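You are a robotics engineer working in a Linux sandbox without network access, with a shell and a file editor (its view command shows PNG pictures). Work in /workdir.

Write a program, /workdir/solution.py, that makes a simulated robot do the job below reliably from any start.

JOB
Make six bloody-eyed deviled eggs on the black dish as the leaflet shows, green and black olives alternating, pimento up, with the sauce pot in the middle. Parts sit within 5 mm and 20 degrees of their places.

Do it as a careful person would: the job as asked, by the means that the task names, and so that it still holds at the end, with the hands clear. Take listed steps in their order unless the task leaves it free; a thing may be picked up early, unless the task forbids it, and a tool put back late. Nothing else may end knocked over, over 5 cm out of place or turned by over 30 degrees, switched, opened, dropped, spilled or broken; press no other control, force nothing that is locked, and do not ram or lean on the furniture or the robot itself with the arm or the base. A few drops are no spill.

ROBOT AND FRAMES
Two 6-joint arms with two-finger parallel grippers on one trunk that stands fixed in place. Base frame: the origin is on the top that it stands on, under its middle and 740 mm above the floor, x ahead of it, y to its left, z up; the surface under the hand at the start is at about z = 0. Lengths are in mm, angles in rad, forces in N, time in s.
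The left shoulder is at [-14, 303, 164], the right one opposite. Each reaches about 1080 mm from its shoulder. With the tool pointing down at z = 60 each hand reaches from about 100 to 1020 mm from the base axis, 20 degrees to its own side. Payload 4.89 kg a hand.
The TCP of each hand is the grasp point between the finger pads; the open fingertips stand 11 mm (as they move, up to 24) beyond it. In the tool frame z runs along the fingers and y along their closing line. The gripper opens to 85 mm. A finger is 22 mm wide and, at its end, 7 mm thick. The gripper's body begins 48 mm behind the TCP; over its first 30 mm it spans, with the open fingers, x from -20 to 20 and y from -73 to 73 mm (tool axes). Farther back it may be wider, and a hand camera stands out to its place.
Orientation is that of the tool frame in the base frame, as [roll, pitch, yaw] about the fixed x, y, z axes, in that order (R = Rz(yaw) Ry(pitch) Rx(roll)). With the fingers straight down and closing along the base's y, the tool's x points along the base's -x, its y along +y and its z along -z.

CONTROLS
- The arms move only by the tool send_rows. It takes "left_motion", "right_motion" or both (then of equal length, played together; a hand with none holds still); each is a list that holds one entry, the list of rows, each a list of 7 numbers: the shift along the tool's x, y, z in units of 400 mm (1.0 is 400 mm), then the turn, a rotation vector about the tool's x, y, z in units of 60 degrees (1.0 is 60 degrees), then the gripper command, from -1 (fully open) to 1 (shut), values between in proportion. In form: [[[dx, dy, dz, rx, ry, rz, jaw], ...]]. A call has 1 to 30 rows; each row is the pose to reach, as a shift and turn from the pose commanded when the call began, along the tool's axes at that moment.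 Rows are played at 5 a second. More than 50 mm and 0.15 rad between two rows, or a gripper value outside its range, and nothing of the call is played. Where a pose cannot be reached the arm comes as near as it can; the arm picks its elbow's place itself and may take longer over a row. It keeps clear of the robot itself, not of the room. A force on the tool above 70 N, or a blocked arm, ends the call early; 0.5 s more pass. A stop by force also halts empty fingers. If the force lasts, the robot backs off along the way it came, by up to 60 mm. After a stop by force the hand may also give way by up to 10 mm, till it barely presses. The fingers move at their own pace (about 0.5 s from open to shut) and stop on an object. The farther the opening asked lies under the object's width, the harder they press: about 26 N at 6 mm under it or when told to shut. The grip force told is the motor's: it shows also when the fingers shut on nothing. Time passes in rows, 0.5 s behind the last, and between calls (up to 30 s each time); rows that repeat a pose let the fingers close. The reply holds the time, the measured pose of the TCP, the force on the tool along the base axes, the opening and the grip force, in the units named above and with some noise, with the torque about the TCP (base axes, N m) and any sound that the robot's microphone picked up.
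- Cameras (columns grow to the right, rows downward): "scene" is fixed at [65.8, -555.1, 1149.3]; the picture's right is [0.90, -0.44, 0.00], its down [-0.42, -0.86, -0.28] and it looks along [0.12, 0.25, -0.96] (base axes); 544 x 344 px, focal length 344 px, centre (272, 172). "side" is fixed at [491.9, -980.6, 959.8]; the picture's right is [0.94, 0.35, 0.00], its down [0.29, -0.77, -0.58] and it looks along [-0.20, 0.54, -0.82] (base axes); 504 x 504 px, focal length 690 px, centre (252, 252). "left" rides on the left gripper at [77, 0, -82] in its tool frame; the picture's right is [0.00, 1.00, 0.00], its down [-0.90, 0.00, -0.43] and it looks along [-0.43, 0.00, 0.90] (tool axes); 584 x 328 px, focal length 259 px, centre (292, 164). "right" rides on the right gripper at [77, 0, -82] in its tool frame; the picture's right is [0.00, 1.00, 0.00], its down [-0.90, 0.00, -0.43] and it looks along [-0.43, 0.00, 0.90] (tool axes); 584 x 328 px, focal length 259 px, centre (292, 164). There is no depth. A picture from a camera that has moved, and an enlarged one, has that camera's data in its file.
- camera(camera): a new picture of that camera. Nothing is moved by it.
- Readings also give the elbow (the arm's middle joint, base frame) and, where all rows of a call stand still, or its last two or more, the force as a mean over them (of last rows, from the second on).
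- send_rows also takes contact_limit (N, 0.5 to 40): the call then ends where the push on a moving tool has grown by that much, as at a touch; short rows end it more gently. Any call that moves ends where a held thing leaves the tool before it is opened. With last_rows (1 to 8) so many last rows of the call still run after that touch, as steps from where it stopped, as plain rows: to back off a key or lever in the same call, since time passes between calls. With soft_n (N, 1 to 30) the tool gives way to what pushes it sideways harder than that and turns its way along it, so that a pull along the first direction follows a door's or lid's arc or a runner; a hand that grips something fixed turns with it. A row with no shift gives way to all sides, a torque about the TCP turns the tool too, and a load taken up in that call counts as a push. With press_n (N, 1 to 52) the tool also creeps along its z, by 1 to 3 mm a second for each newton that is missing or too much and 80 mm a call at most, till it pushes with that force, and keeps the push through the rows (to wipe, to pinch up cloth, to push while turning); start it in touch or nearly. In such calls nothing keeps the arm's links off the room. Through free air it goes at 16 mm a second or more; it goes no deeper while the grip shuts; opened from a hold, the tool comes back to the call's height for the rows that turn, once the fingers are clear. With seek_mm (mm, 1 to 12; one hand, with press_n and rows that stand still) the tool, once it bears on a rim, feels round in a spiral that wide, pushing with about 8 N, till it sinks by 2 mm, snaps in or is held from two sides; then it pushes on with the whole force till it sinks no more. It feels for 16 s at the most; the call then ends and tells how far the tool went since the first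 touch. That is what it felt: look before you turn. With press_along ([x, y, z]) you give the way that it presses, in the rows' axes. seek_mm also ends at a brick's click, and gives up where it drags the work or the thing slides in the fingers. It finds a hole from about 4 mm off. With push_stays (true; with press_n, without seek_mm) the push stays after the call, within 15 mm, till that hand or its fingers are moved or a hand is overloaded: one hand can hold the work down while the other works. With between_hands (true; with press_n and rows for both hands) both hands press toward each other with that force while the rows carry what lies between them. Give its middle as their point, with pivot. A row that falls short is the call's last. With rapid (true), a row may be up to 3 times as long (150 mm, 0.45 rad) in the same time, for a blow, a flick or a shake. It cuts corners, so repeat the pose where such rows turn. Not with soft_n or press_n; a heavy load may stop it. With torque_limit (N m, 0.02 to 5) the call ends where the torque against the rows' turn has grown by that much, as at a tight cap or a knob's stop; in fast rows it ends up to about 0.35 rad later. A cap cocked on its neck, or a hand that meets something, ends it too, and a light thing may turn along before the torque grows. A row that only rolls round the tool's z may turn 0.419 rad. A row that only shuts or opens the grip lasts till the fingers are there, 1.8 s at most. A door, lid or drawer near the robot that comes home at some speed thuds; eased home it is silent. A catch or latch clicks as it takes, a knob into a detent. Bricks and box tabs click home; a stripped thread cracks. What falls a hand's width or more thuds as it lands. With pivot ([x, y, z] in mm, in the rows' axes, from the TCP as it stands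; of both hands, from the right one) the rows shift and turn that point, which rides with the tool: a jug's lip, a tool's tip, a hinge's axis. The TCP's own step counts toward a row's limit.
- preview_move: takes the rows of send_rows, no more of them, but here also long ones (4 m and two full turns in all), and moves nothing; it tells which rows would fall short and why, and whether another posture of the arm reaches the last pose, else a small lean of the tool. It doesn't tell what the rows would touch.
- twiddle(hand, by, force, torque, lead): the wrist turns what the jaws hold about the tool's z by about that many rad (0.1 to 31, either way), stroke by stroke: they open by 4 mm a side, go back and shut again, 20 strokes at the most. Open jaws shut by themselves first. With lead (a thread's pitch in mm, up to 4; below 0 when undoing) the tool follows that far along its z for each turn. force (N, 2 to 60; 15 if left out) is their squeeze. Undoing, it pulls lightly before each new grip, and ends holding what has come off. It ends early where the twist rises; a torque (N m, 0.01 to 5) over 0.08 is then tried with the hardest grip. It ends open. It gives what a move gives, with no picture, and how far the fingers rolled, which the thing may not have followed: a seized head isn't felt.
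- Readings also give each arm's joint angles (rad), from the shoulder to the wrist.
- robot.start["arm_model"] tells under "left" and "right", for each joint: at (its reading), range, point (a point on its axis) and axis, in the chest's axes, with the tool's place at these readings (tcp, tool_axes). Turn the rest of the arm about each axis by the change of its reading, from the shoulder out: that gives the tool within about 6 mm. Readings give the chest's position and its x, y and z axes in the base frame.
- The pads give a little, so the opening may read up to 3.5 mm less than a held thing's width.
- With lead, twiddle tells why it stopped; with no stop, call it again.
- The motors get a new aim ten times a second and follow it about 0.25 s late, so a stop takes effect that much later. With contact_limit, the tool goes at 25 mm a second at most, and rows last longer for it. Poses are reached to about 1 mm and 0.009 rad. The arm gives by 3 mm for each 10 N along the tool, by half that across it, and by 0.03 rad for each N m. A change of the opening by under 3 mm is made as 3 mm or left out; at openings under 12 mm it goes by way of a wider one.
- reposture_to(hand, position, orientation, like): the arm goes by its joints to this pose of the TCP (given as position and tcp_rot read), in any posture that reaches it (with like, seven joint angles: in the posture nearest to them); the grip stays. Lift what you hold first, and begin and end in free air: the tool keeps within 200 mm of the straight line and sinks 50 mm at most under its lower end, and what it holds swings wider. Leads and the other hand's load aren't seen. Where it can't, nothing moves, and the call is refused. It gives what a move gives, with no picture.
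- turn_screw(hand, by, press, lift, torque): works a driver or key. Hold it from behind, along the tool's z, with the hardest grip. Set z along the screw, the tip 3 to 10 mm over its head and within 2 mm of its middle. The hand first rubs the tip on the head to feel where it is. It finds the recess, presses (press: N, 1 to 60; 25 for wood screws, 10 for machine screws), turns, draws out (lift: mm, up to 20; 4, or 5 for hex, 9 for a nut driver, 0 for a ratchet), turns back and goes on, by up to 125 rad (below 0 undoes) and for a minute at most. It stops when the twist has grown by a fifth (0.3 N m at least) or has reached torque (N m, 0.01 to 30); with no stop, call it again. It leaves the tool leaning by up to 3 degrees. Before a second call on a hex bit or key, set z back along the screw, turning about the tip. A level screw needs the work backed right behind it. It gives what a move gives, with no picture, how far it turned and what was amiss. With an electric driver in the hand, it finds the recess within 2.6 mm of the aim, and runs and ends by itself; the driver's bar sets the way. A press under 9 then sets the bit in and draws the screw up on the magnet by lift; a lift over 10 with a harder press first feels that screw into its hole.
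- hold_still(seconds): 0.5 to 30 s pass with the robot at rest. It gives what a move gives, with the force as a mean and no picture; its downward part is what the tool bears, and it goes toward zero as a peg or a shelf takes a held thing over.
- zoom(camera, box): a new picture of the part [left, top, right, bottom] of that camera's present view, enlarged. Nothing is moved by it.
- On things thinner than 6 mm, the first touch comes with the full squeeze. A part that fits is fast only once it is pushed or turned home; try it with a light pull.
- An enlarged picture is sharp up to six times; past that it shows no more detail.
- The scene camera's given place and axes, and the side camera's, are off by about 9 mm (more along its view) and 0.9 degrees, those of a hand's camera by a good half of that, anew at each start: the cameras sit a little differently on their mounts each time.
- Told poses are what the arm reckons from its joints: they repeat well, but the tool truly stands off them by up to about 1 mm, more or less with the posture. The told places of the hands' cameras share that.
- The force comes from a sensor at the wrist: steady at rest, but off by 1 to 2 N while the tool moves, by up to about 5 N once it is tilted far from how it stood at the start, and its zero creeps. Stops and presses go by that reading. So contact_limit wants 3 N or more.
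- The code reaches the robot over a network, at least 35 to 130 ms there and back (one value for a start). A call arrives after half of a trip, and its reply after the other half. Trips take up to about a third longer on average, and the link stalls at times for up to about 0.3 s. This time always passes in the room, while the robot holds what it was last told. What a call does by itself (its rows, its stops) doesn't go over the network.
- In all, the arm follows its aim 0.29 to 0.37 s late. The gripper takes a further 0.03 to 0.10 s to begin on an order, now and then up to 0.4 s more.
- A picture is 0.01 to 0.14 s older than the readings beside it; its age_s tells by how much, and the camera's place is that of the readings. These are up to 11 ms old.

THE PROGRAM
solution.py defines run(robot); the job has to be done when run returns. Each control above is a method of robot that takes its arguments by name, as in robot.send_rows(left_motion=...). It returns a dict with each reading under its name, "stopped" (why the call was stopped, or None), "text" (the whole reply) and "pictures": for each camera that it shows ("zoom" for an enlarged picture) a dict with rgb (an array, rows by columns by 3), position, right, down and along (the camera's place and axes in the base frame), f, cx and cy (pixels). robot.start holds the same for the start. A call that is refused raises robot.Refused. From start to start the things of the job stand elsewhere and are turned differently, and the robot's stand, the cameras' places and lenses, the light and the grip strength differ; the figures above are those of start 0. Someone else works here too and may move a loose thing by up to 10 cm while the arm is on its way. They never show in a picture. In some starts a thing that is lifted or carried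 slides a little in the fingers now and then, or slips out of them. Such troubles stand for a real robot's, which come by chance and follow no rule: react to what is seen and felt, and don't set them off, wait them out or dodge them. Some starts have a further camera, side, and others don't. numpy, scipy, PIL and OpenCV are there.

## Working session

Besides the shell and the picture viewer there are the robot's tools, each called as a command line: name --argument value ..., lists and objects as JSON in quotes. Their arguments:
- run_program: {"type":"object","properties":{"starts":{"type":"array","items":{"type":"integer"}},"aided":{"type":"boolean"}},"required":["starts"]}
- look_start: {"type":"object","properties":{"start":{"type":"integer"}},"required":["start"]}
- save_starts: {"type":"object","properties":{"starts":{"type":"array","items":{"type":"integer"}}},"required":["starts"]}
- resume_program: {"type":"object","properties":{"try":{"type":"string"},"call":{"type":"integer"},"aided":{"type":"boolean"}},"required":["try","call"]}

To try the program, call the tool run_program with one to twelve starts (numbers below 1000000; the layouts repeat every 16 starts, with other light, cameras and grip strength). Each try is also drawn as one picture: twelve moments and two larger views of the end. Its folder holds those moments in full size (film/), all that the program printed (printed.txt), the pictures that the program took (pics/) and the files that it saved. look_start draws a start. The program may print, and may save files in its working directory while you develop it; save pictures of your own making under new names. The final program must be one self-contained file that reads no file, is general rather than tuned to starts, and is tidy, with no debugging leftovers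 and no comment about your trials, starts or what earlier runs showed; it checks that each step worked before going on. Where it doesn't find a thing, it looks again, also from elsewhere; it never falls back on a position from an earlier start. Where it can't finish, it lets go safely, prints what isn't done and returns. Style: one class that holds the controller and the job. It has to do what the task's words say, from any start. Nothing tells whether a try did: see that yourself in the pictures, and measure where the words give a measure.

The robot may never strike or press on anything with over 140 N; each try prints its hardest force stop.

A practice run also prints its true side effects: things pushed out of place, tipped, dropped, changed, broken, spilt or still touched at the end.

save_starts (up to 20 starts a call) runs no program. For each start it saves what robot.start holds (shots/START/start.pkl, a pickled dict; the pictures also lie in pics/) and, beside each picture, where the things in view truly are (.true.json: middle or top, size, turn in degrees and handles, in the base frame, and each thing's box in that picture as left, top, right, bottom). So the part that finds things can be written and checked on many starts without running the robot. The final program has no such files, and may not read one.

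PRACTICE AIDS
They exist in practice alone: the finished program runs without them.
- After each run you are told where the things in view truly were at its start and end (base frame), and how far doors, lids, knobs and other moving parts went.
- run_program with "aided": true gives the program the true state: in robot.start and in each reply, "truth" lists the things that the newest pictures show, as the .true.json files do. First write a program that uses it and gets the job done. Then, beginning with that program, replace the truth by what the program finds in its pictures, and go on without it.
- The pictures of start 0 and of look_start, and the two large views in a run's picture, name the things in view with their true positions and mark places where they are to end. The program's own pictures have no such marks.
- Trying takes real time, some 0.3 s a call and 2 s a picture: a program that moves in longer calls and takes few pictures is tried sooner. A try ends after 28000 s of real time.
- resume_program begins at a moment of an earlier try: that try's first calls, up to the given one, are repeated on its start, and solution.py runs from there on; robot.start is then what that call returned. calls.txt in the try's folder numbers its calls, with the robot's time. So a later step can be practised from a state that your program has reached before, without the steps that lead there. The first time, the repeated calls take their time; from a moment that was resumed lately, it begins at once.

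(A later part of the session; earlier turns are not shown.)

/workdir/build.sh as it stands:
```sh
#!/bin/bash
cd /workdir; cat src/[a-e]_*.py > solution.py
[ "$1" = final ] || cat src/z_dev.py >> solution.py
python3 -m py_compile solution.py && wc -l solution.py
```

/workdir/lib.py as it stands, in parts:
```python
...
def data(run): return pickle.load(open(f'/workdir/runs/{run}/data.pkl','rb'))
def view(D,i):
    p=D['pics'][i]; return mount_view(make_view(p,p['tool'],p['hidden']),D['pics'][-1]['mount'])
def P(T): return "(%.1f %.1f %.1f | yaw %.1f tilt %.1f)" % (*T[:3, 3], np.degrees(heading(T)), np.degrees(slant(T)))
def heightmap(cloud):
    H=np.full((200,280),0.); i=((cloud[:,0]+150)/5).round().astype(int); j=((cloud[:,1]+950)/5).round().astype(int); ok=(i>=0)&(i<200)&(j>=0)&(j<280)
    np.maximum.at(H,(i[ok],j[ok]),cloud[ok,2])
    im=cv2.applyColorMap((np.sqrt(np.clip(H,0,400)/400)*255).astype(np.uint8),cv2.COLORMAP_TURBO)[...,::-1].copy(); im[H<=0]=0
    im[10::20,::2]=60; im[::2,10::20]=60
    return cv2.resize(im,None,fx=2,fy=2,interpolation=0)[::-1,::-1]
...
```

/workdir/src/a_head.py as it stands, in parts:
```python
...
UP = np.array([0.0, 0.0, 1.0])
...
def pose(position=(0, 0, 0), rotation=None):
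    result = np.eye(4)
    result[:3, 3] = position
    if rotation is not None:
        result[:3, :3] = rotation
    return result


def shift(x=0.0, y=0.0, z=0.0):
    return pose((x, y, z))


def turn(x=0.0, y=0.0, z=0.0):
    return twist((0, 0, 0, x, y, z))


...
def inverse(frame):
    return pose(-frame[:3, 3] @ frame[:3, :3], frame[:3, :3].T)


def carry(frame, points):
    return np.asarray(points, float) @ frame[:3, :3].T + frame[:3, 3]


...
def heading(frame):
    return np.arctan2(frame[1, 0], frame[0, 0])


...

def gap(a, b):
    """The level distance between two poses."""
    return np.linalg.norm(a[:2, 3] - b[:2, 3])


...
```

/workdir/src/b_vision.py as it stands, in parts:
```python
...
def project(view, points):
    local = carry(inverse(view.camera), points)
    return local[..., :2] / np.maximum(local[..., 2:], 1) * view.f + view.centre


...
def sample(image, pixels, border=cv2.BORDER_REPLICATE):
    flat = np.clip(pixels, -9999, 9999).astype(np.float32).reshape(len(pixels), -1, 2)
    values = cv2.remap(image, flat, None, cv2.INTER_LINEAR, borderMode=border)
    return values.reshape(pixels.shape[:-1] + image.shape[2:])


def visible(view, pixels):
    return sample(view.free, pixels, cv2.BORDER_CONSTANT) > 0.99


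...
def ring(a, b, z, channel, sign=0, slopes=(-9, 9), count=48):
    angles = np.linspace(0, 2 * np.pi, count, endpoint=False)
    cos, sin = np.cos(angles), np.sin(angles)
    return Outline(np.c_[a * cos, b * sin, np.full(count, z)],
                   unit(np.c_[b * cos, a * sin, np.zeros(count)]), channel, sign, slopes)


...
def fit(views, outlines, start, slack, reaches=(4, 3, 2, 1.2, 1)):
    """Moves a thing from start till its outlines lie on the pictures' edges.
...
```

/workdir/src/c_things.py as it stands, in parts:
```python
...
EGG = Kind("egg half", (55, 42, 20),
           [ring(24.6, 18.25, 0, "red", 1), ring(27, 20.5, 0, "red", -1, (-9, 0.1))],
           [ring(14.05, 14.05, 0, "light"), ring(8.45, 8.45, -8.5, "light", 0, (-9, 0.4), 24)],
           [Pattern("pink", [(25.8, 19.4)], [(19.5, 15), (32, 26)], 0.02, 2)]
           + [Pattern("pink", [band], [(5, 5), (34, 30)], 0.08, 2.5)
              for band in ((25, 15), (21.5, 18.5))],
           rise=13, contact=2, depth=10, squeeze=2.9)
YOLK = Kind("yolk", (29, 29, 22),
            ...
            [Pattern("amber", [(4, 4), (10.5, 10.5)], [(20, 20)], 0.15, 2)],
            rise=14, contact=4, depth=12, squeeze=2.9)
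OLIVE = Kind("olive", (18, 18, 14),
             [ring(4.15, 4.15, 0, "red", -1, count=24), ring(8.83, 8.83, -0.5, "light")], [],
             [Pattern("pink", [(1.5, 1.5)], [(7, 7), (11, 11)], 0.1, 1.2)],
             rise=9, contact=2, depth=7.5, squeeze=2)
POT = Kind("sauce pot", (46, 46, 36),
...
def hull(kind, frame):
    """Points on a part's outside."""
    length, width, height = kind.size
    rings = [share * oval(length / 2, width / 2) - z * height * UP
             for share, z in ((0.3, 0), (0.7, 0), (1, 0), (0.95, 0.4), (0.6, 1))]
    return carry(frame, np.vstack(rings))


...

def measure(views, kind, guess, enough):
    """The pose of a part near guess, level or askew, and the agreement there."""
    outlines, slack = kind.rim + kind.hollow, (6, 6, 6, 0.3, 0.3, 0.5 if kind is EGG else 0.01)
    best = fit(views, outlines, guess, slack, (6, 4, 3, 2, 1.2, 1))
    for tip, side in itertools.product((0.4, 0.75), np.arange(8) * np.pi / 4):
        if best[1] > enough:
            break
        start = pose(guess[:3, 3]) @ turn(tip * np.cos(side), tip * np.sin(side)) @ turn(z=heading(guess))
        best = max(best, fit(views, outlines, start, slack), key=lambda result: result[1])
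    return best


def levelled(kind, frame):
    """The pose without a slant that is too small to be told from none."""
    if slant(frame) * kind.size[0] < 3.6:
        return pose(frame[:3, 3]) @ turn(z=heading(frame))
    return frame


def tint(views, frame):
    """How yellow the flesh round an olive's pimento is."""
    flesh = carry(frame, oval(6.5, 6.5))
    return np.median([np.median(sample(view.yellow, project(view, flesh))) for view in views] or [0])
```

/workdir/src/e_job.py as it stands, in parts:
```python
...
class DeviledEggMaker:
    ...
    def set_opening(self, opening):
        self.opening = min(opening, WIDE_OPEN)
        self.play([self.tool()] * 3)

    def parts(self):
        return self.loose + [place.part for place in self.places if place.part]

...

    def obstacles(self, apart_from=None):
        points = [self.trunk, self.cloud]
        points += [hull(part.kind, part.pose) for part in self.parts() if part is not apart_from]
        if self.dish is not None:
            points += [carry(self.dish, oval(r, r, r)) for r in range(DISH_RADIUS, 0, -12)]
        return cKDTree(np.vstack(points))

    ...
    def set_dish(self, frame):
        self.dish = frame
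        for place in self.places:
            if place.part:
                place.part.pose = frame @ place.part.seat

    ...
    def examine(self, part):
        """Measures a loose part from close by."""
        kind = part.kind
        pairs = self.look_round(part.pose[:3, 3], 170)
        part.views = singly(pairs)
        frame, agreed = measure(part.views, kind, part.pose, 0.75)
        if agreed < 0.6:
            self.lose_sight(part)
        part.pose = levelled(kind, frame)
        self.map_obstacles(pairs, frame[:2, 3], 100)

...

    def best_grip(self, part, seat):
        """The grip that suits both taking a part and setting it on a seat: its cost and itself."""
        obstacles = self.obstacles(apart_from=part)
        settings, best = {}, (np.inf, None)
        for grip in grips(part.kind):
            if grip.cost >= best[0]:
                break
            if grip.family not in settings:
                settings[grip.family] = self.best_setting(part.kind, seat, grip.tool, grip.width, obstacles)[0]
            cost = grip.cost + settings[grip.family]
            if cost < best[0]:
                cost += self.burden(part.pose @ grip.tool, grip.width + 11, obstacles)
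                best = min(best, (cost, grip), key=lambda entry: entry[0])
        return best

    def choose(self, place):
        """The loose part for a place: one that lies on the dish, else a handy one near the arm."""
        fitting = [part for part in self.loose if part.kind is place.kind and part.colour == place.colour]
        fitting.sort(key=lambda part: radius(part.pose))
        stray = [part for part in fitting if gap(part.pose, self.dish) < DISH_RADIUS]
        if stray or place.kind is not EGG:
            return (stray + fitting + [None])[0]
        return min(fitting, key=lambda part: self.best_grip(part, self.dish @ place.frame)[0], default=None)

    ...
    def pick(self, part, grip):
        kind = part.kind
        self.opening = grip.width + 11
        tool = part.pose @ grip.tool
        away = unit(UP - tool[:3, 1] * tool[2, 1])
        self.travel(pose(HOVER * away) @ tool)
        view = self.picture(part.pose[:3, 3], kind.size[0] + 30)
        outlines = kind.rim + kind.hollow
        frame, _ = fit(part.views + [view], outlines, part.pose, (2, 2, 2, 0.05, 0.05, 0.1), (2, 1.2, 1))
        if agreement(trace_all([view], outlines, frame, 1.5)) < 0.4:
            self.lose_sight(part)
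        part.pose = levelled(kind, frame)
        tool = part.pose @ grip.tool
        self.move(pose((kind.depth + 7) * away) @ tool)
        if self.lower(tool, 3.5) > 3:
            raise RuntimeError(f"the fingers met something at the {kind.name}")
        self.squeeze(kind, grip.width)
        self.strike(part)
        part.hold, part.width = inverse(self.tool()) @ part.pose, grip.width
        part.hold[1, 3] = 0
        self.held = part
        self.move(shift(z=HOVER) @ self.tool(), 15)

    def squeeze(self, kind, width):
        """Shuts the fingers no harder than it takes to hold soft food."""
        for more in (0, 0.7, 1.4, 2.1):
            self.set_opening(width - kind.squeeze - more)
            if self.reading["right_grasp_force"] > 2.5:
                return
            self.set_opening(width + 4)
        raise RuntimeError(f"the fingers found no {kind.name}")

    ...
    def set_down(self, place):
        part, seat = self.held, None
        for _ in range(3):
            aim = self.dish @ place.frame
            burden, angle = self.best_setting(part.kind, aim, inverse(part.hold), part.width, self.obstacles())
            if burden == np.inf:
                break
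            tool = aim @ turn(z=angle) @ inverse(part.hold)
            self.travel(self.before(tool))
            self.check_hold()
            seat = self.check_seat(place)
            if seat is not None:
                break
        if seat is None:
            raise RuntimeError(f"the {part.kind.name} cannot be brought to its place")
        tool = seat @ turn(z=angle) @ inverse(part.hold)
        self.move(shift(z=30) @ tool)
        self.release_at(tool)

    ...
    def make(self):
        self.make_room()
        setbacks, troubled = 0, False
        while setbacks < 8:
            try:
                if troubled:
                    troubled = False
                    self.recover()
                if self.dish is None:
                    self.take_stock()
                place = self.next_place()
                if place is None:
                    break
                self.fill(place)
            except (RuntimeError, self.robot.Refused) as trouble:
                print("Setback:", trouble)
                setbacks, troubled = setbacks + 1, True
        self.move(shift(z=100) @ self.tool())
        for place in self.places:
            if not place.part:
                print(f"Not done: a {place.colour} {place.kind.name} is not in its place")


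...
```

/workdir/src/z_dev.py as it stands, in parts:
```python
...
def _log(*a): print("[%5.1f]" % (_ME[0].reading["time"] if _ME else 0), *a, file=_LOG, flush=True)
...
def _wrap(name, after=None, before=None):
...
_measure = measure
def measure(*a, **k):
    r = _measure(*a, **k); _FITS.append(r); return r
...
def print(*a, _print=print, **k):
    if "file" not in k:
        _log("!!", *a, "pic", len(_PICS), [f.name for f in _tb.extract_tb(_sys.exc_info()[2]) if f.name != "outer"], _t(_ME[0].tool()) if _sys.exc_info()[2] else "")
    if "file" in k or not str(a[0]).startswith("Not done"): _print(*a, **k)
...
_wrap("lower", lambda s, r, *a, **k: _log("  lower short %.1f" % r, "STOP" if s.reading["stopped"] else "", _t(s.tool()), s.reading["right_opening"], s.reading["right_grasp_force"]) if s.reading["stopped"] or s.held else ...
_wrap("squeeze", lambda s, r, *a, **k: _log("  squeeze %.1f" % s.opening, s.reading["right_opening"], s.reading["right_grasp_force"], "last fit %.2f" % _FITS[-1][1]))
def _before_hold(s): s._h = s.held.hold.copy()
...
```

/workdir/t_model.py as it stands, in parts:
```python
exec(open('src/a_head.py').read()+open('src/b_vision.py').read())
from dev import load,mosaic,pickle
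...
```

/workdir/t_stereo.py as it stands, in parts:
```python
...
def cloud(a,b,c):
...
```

View /workdir/runs/012_start0/film.png

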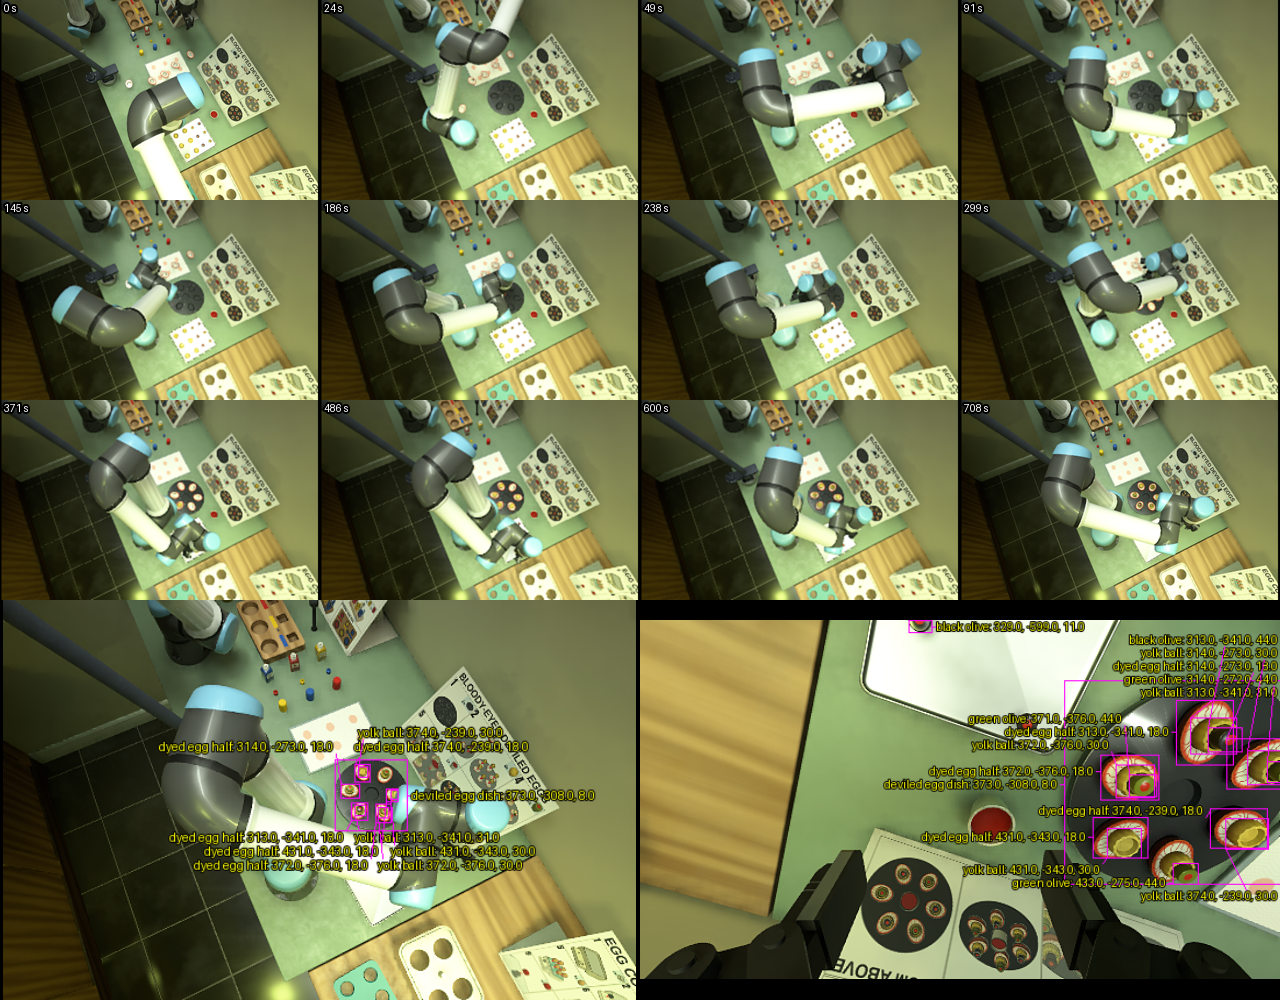

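```bash
cd /workdir && cat dev.py | head -40; cat > t1.py <<'E'
from lib import *
D=data('012_start0')
ims=[]
for ids,c in (((170,171,172,173),(368,-483.3,18)),((157,158,159,160),(325.5,-542.6,18)),((133,134,135,136),(322,-486.7,18))):
    vs=[view(D,i) for i in ids]
    T,a=measure(vs,OLIVE,shift(*c),0.75); print(P(T),a)
    T0,a0=fit(vs,OLIVE.rim,shift(*c),(6,6,6,1e-3,1e-3,1e-3)); print('level',P(T0),a0)
    for v in vs:
        u=project(v,T0[:3,3]); r=22
        x,y=np.round(u).astype(int)
        im=cv2.resize(np.clip(v.rgb[y-r:y+r,x-r:x+r]*1.5,0,255).astype(np.uint8),None,fx=6,fy=6,interpolation=cv2.INTER_CUBIC)
        for l in OLIVE.rim:
            for q in project(v,carry(T0,l.points)): cv2.circle(im,tuple(np.round((q-[x-r,y-r]+.5)*6-.5).astype(int)),1,(0,255,255),-1)
        ims.append(im)
cv2.imwrite('view/a.png',np.vstack([np.hstack(ims[i:i+4]) for i in (0,4,8)])[...,::-1])
E
python3 t1.py
```

```text
import pickle, numpy as np, cv2, glob
from PIL import Image, ImageDraw
def load(run):
    return pickle.load(open(glob.glob(f'/workdir/runs/{run}*/data.pkl')[0],'rb'))
def mosaic(ims,out,cols=3,names=None,scale=1):
    if scale!=1: ims=[cv2.resize(i,None,fx=scale,fy=scale,interpolation=cv2.INTER_AREA if scale<1 else cv2.INTER_CUBIC) for i in ims]
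    h=max(i.shape[0] for i in ims); w=max(i.shape[1] for i in ims); rows=(len(ims)+cols-1)//cols
    W=np.zeros((h*rows,w*cols,3),np.uint8)
    for k,i in enumerate(ims):
        if i.ndim==2: i=np.dstack([i]*3)
        y,x=(k//cols)*h,(k%cols)*w; W[y:y+i.shape[0],x:x+i.shape[1]]=i
    im=Image.fromarray(W); d=ImageDraw.Draw(im)
    if names:
        for k,n in enumerate(names): d.text(((k%cols)*w+2,(k//cols)*h+2),str(n),fill=(0,255,255))
    im.save(out)
from scipy.spatial.transform import Rotation as Rot
np.set_printoptions(precision=2,suppress=True,linewidth=200)
def cam(p,c):
    A=np.c_[p['right'],p['down'],p['along']]
    return p['position']+A@c[:3], A@Rot.from_rotvec(c[3:6]).as_matrix()
def proj(p,c,X):
    o,A=cam(p,c); d=(X-o)@A
    return d[...,:2]/d[...,2:]*p['f']+[p['cx'],p['cy']]
def rect(p,c,ctr,yaw,half,res):
    g=np.arange(-half,half+1e-6,res); x,y=np.meshgrid(g,-g)
    X=np.dstack([ctr[0]+x*np.cos(yaw)-y*np.sin(yaw),ctr[1]+x*np.sin(yaw)+y*np.cos(yaw),np.full_like(x,ctr[2])])
    uv=(proj(p,c,X)-.5).astype(np.float32)
    return cv2.remap(p['rgb'],uv[...,0],uv[...,1],cv2.INTER_CUBIC)
def grid(im,half,res,step):
    im=im.copy()
    for a in np.arange(-(half//step)*step,half+1,step):
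        k=int(round((a+half)/res))
        if k>=im.shape[0]: continue
        c=im.shape[0]//2; w=6 if a else 12
        im[c-w:c+w,k]=(0,255,255); im[k,c-w:c+w]=(0,255,255)
    return im
(368.9 -483.4 18.2 | yaw 1.0 tilt 17.1) 0.7708333333333334
level (367.8 -483.6 17.3 | yaw 0.0 tilt 0.0) 0.6805555555555556
(326.9 -542.2 18.4 | yaw 1.4 tilt 17.7) 0.7777777777777778
level (325.9 -542.6 17.4 | yaw -0.0 tilt 0.0) 0.6736111111111112
(322.1 -486.7 18.0 | yaw -0.0 tilt 3.1) 0.8923611111111112
level (322.0 -486.7 17.9 | yaw -0.0 tilt 0.0) 0.8784722222222222
```

View /workdir/view/a.png

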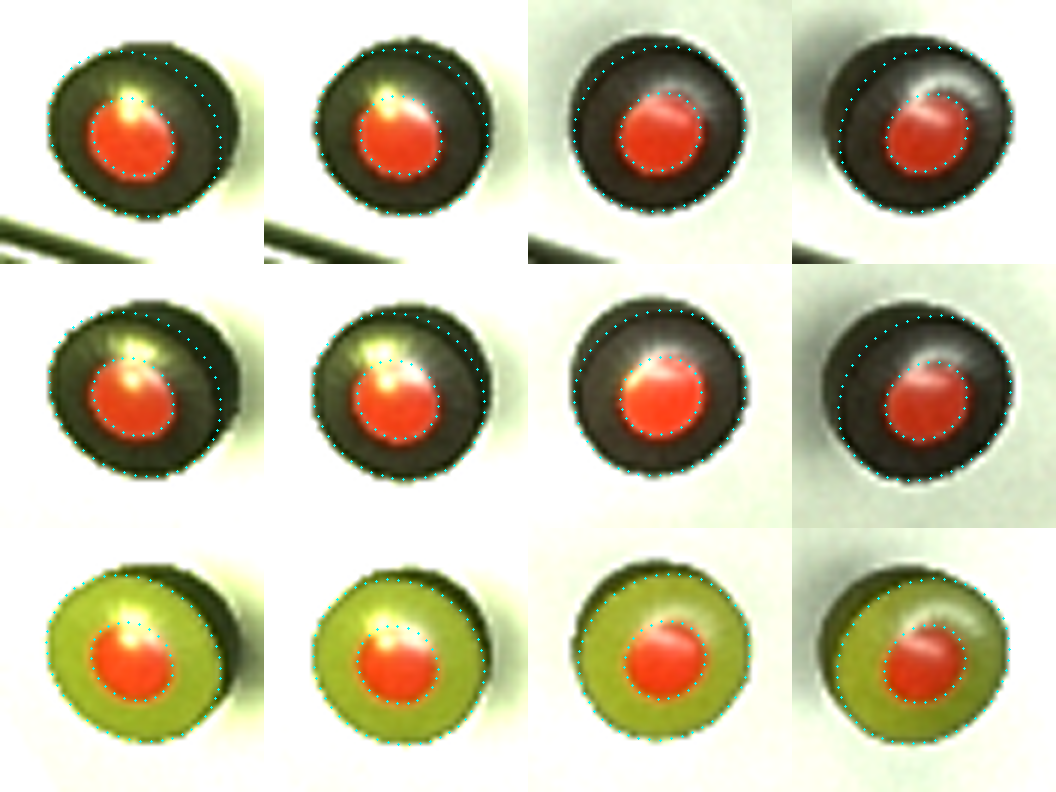

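```bash
cd /workdir && cat > t1.py <<'E'
from lib import *
import matplotlib
E
cat > t1.py <<'E'
from lib import *
D=data('012_start0')
n=len(D['pics'])
R=[]
for c in ((368,-483.3,18),(325.5,-542.6,18),(329.5,-598.5,18)):
    vs=[view(D,i) for i in list(range(0,160))]
    vs=[v for v in vs if visible(v,project(v,np.array([c])))[0] and np.linalg.norm(v.camera[:3,3]-c)/v.f<0.8]
    L=[OLIVE.rim[0],OLIVE.rim[1]._replace(slopes=(-9,-0.05))]
    T,a=fit(vs,L,shift(*c),(6,6,6,1e-3,1e-3,1e-3)); print(len(vs),P(T),a)
    for v in vs:
        for ang in np.arange(0,2*np.pi,0.2):
            nrm=np.array([np.cos(ang),np.sin(ang),0]); p=T[:3,3]+9*nrm
            back=v.camera[:3,3]-p; s=back@nrm/back[2]
            rr=np.arange(6,22,0.1); px=project(v,T[:3,3]+rr[:,None]*nrm)
            if not visible(v,px).all(): continue
            # support: silhouette along tangent-projected line
            t=np.cross(UP,nrm); best=0
            tt=np.arange(-12,12,0.5)
            px=project(v,T[:3,3]+rr[:,None,None]*nrm+tt[None,:,None]*t)
            g=sample(v.rgb.mean(2).astype(np.float32),px).min(1)
            if g[-5:].min()<150: continue
            lv=(g.min()+g[-25:].mean())/2
            k=np.nonzero(g<lv)[0].max(); R.append((s,rr[k]))
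R=np.array(R)
for s in np.arange(-1,1.3,0.1):
    m=abs(R[:,0]-s)<0.05
    if m.sum()>3: print('%.1f'%s,m.sum(),np.percentile(R[m,1],[25,50,75]))
E
python3 t1.py
```

```text
24 (367.8 -483.6 17.5 | yaw 0.0 tilt 0.0) 0.7284287011807448
35 (325.9 -542.5 17.6 | yaw -0.0 tilt 0.0) 0.8384201077199281
31 (329.8 -598.4 17.6 | yaw -0.0 tilt 0.0) 0.8590186592950932
-0.8 12 [8.47 8.7  8.8 ]
-0.7 30 [8.4  8.65 8.87]
-0.6 81 [8.4 8.8 8.9]
-0.5 86 [8.4 8.6 8.8]
-0.4 110 [8.5 8.7 8.9]
-0.3 136 [8.6 8.7 8.8]
-0.2 172 [8.7 8.8 8.9]
-0.1 170 [8.7 8.8 8.9]
-0.0 183 [8.7 8.9 9.1]
0.1 193 [9.2 9.4 9.7]
0.2 163 [ 9.7 10.  10.7]
0.3 156 [10.6 11.  13.3]
0.4 108 [11.6  12.45 13.82]
0.5 94 [12.52 14.15 15.3 ]
0.6 48 [13.87 15.3  16.62]
0.7 26 [15.4 16.8 17.4]
0.8 7 [15.75 15.9  17.3 ]
```

```bash
cd /workdir && cat > t1.py <<'E'
from lib import *
D=data('012_start0')
c=D['cloud']; d=np.linalg.norm(c[:,:2]-(368,-483.3),axis=1)
print(c[d<70][np.argsort(d[d<70])][:40])
cv2.imwrite('view/a.png',heightmap(c)[...,::-1])
E
python3 t1.py
```

```text
[[ 365.   -465.      3.74]
 [ 365.   -465.     16.57]
 [ 355.   -470.      4.55]
 [ 355.   -470.     17.42]
 [ 385.   -475.     10.64]
 [ 385.   -475.     23.83]
 [ 360.   -465.     16.56]
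 [ 360.   -465.      3.73]
 [ 385.   -495.     22.61]
 [ 385.   -495.      9.48]
 [ 380.   -465.     17.5 ]
 [ 380.   -465.      4.62]
 [ 365.   -460.     16.56]
 [ 365.   -460.      3.73]
 [ 385.   -500.      8.47]
 [ 385.   -500.     21.55]
 [ 360.   -460.      4.24]
 [ 360.   -460.     17.1 ]
 [ 355.   -460.     17.28]
 [ 355.   -460.      4.42]
 [ 385.   -505.     21.46]
 [ 385.   -505.      8.38]
 [ 390.   -500.      3.58]
 [ 390.   -500.     16.4 ]
 [ 390.   -505.      7.5 ]
 [ 390.   -505.     20.53]
 [ 385.   -510.      6.97]
 [ 385.   -510.     19.96]
 [ 390.   -510.      8.08]
 [ 390.   -510.     21.13]
 [ 385.   -515.     20.7 ]
 [ 385.   -515.      7.67]
 [ 390.   -515.     21.6 ]
 [ 390.   -515.      8.52]
 [ 385.   -520.      5.92]
 [ 385.   -520.     18.86]
 [ 390.   -520.     19.35]
 [ 390.   -520.      6.39]
 [ 390.   -535.     19.71]
 [ 390.   -535.      6.73]]
```

View /workdir/view/a.png

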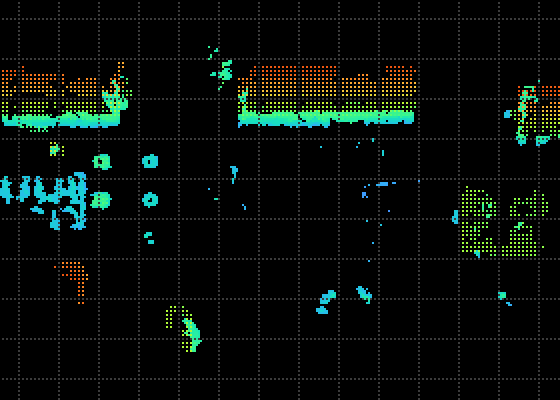

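```bash
cd /workdir && ls runs/012_start0; ls runs/012_start0/pics | wc -l; ls runs/012_start0/pics | head -12; sed -n 100,135p runs/012_start0/calls.txt | cut -c1-200; du -sh runs; df -h . | tail -1; ls -la --time-style=full-iso runs | tail -20
```

```text
calls.txt
data.pkl
film
film.png
log.txt
pics
printed.txt
solution.py
404
000_left.json
000_left.png
000_right.json
000_right.png
000_scene.json
000_scene.png
000_side.json
000_side.png
006_right.json
006_right.png
009_right.json
009_right.png
100 161.3 s send_rows
101 161.4 s zoom
102 164.5 s send_rows
103 164.6 s camera
104 166.0 s send_rows
105 166.1 s camera
106 167.4 s send_rows
107 167.5 s camera
108 168.9 s send_rows
109 168.9 s camera
110 174.2 s send_rows
111 175.3 s send_rows
112 175.4 s zoom
113 176.8 s send_rows
114 178.5 s send_rows
115 180.2 s send_rows
116 181.9 s send_rows
117 185.7 s send_rows
118 185.8 s zoom
119 185.9 s camera
120 187.3 s send_rows
121 188.4 s send_rows
122 190.8 s send_rows
123 192.3 s send_rows
124 193.8 s send_rows
125 193.9 s zoom
126 197.3 s send_rows
127 197.4 s camera
128 198.7 s send_rows
129 198.8 s camera
130 203.6 s send_rows
131 203.7 s camera
132 205.0 s send_rows
133 205.1 s camera
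134 207.2 s send_rows
135 207.2 s zoom
672M	runs
/dev/vda        252G  2.1G   80G   3% /
drwxr-xr-x 20 agent agent 4096 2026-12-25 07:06:48.547267756 +0000 .
drwxr-xr-x  9 agent agent 4096 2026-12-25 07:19:59.631232229 +0000 ..
drwxr-xr-x  3 agent agent 4096 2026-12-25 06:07:11.411428401 +0000 002_start11
drwxr-xr-x  4 agent agent 4096 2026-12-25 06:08:18.507425388 +0000 003_start11
drwxr-xr-x  4 agent agent 4096 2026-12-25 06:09:33.283422030 +0000 004_start11
drwxr-xr-x  4 agent agent 4096 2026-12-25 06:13:05.719412489 +0000 005_start11
drwxr-xr-x  4 agent agent 4096 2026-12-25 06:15:03.515407199 +0000 006_start1
drwxr-xr-x  4 agent agent 4096 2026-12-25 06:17:48.851399774 +0000 007_start0
drwxr-xr-x  4 agent agent 4096 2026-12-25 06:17:48.687399782 +0000 007_start1
drwxr-xr-x  4 agent agent 4096 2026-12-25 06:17:52.499399610 +0000 007_start2
drwxr-xr-x  4 agent agent 4096 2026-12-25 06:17:32.239400520 +0000 007_start3
drwxr-xr-x  4 agent agent 4096 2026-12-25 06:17:27.527400732 +0000 007_start4
drwxr-xr-x  4 agent agent 4096 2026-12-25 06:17:25.771400811 +0000 007_start5
drwxr-xr-x  4 agent agent 4096 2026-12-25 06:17:36.971400308 +0000 007_start6
drwxr-xr-x  4 agent agent 4096 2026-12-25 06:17:52.727399600 +0000 007_start7
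drwxr-xr-x  4 agent agent 4096 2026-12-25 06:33:20.419357939 +0000 008_start0
drwxr-xr-x  4 agent agent 4096 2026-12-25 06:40:28.999338692 +0000 009_start0
drwxr-xr-x  4 agent agent 4096 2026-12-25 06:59:50.311286538 +0000 010_start0
drwxr-xr-x  4 agent agent 4096 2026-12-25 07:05:46.499270542 +0000 011_start0
drwxr-xr-x  4 agent agent 4096 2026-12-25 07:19:30.503233537 +0000 012_start0
```

```bash
cd /workdir && python3 - <<'E'
def sub(p,a,b,n=1):
    s=open(p).read(); assert s.count(a)>=1,(p,a); open(p,'w').write(s.replace(a,b))
c='src/c_things.py'; e='src/e_job.py'
sub(c,'''[ring(4.15, 4.15, 0, "red", -1, count=24), ring(8.83, 8.83, -0.5, "light")], [],''',
'''[ring(4.15, 4.15, 0, "red", -1, count=24), ring(8.83, 8.83, -0.5, "light", 0, (-9, 0.02)),
              ring(8.8, 8.8, -5.5, "light", 0, (0.02, 0.3))], [],''')
sub(c,"depth=10, squeeze=2.9","depth=10, squeeze=2.6")
sub(c,"depth=12, squeeze=2.9","depth=12, squeeze=2.4")
sub(c,"depth=7.5, squeeze=2)","depth=7.5, squeeze=1.8)")
s=open(c).read()
i=s.index("def measure("); j=s.index("def tint(")
s=s[:i]+'''def measure(views, kind, guess, enough):
    """The pose of a part near guess and the agreement there; it is level unless clearly askew."""
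    outlines, spin = kind.rim + kind.hollow, 0.5 if kind is EGG else 0.01
    slack, reaches = (6, 6, 6, 0.3, 0.3, spin), (6, 4, 3, 2, 1.2, 1)
    best = fit(views, outlines, guess, slack, reaches)
    for tip, side in itertools.product((0.4, 0.75), np.arange(8) * np.pi / 4):
        if best[1] > enough:
            break
        start = levelled(guess) @ turn(tip * np.cos(side), tip * np.sin(side))
        best = max(best, fit(views, outlines, start, slack), key=lambda result: result[1])
    level = fit(views, outlines, levelled(best[0]), (6, 6, 6, 1e-3, 1e-3, spin))
    return level if level[1] > best[1] - 0.07 else best


'''+s[j:]
open(c,'w').write(s)
sub('src/a_head.py','''def gap(a, b):''','''def levelled(frame):
    return pose(frame[:3, 3]) @ turn(z=heading(frame))


def gap(a, b):''')
sub(e,"part.pose = levelled(kind, frame)","part.pose = frame")
sub(e,"(2, 2, 2, 0.05, 0.05, 0.1), (2, 1.2, 1))","(2, 2, 2, 1e-3, 1e-3, 0.1), (2, 1.2, 1))")
sub(e,'''    def obstacles(self, apart_from=None):
        points = [self.trunk, self.cloud]
        points += [hull(part.kind, part.pose) for part in self.parts() if part is not apart_from]''',
'''    def obstacles(self, *left_out):
        points = [self.trunk, self.cloud]
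        points += [hull(part.kind, part.pose) for part in self.parts()
                   if not any(part is other for other in left_out)]''')
sub(e,'''    def best_grip(self, part, seat):
        """The grip that suits both taking a part and setting it on a seat: its cost and itself."""
        obstacles = self.obstacles(apart_from=part)''','''    def best_grip(self, part, place):
        """The grip that suits both taking a part and setting it in a place: its cost and itself."""
        obstacles, seat = self.obstacles(part, place.below.part), self.dish @ place.frame''')
sub(e,"self.best_grip(part, self.dish @ place.frame)","self.best_grip(part, place)")
sub(e,"inverse(part.hold), part.width, self.obstacles())","inverse(part.hold), part.width,\n                                              self.obstacles(place.below.part))")
sub(e,'''        _, grip = self.best_grip(part, place)
        if grip is None:
''','''        _, grip = self.best_grip(part, place)
        if grip is None:
            apart = np.linalg.norm(self.cloud[:, :2] - part.pose[:2, 3], axis=1)
            self.cloud = self.cloud[(apart > 60) | (self.cloud[:, 2] > 30)]
            _, grip = self.best_grip(part, place)
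        if grip is None:
''')
sub(e,'''        for more in (0, 0.7, 1.4, 2.1):
            self.set_opening(width - kind.squeeze - more)
            if self.reading["right_grasp_force"] > 2.5:
                return
            self.set_opening(width + 4)
''','''        opening = width - kind.squeeze
        for _ in range(5):
            self.set_opening(opening)
            force = self.reading["right_grasp_force"]
            if force > 3.2:
                return
            opening -= min((4.8 - force) / 4, 0.9)
            self.set_opening(width + 4)
''')
sub(e,'''print(f"Not done: a {place.colour} {place.kind.name} is not in its place")''','''print("Not done: a place lacks its", f"{place.colour} {place.kind.name}".strip())''')
sub('src/z_dev.py','''_wrap("squeeze",''','''_wrap("set_opening", lambda s, r, o: _log("    jaw %.1f" % o, s.reading["right_opening"], s.reading["right_grasp_force"]) if 0.7 < s.reading["right_grasp_force"] <= 3.2 else None)
_wrap("squeeze",''')
E
./build.sh && cat > t1.py <<'E'
from lib import *
D=data('012_start0')
for ids,c in (((170,171,172,173),(368,-483.3,18)),((174,175,176,177),(368,-483.3,18)),((157,158,159,160),(325.5,-542.6,18)),((133,134,135,136),(322,-486.7,18))):
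    vs=[view(D,i) for i in ids]
    T,a=measure(vs,OLIVE,shift(*c),0.75); print(P(T),a)
    T,a=fit(vs,OLIVE.rim,shift(*c),(6,6,6,.3,.3,.01)); print('  free',P(T),a)
E
python3 t1.py
```

```text
1304 solution.py
(367.9 -483.5 17.4 | yaw -0.1 tilt 0.0) 0.8320610687022901
  free (368.0 -483.3 17.5 | yaw -0.0 tilt 3.5) 0.8467741935483871
(367.9 -483.5 17.4 | yaw -0.0 tilt 0.0) 0.8365019011406845
  free (368.0 -483.4 17.4 | yaw -0.0 tilt 1.7) 0.8333333333333334
(326.0 -542.6 17.5 | yaw -0.0 tilt 0.0) 0.8384615384615385
  free (326.2 -542.5 17.6 | yaw -0.0 tilt 3.3) 0.8744939271255061
(322.0 -486.7 17.7 | yaw -0.0 tilt 0.0) 0.9541984732824428
  free (322.0 -486.6 17.7 | yaw -0.0 tilt 0.8) 0.9607843137254902
```

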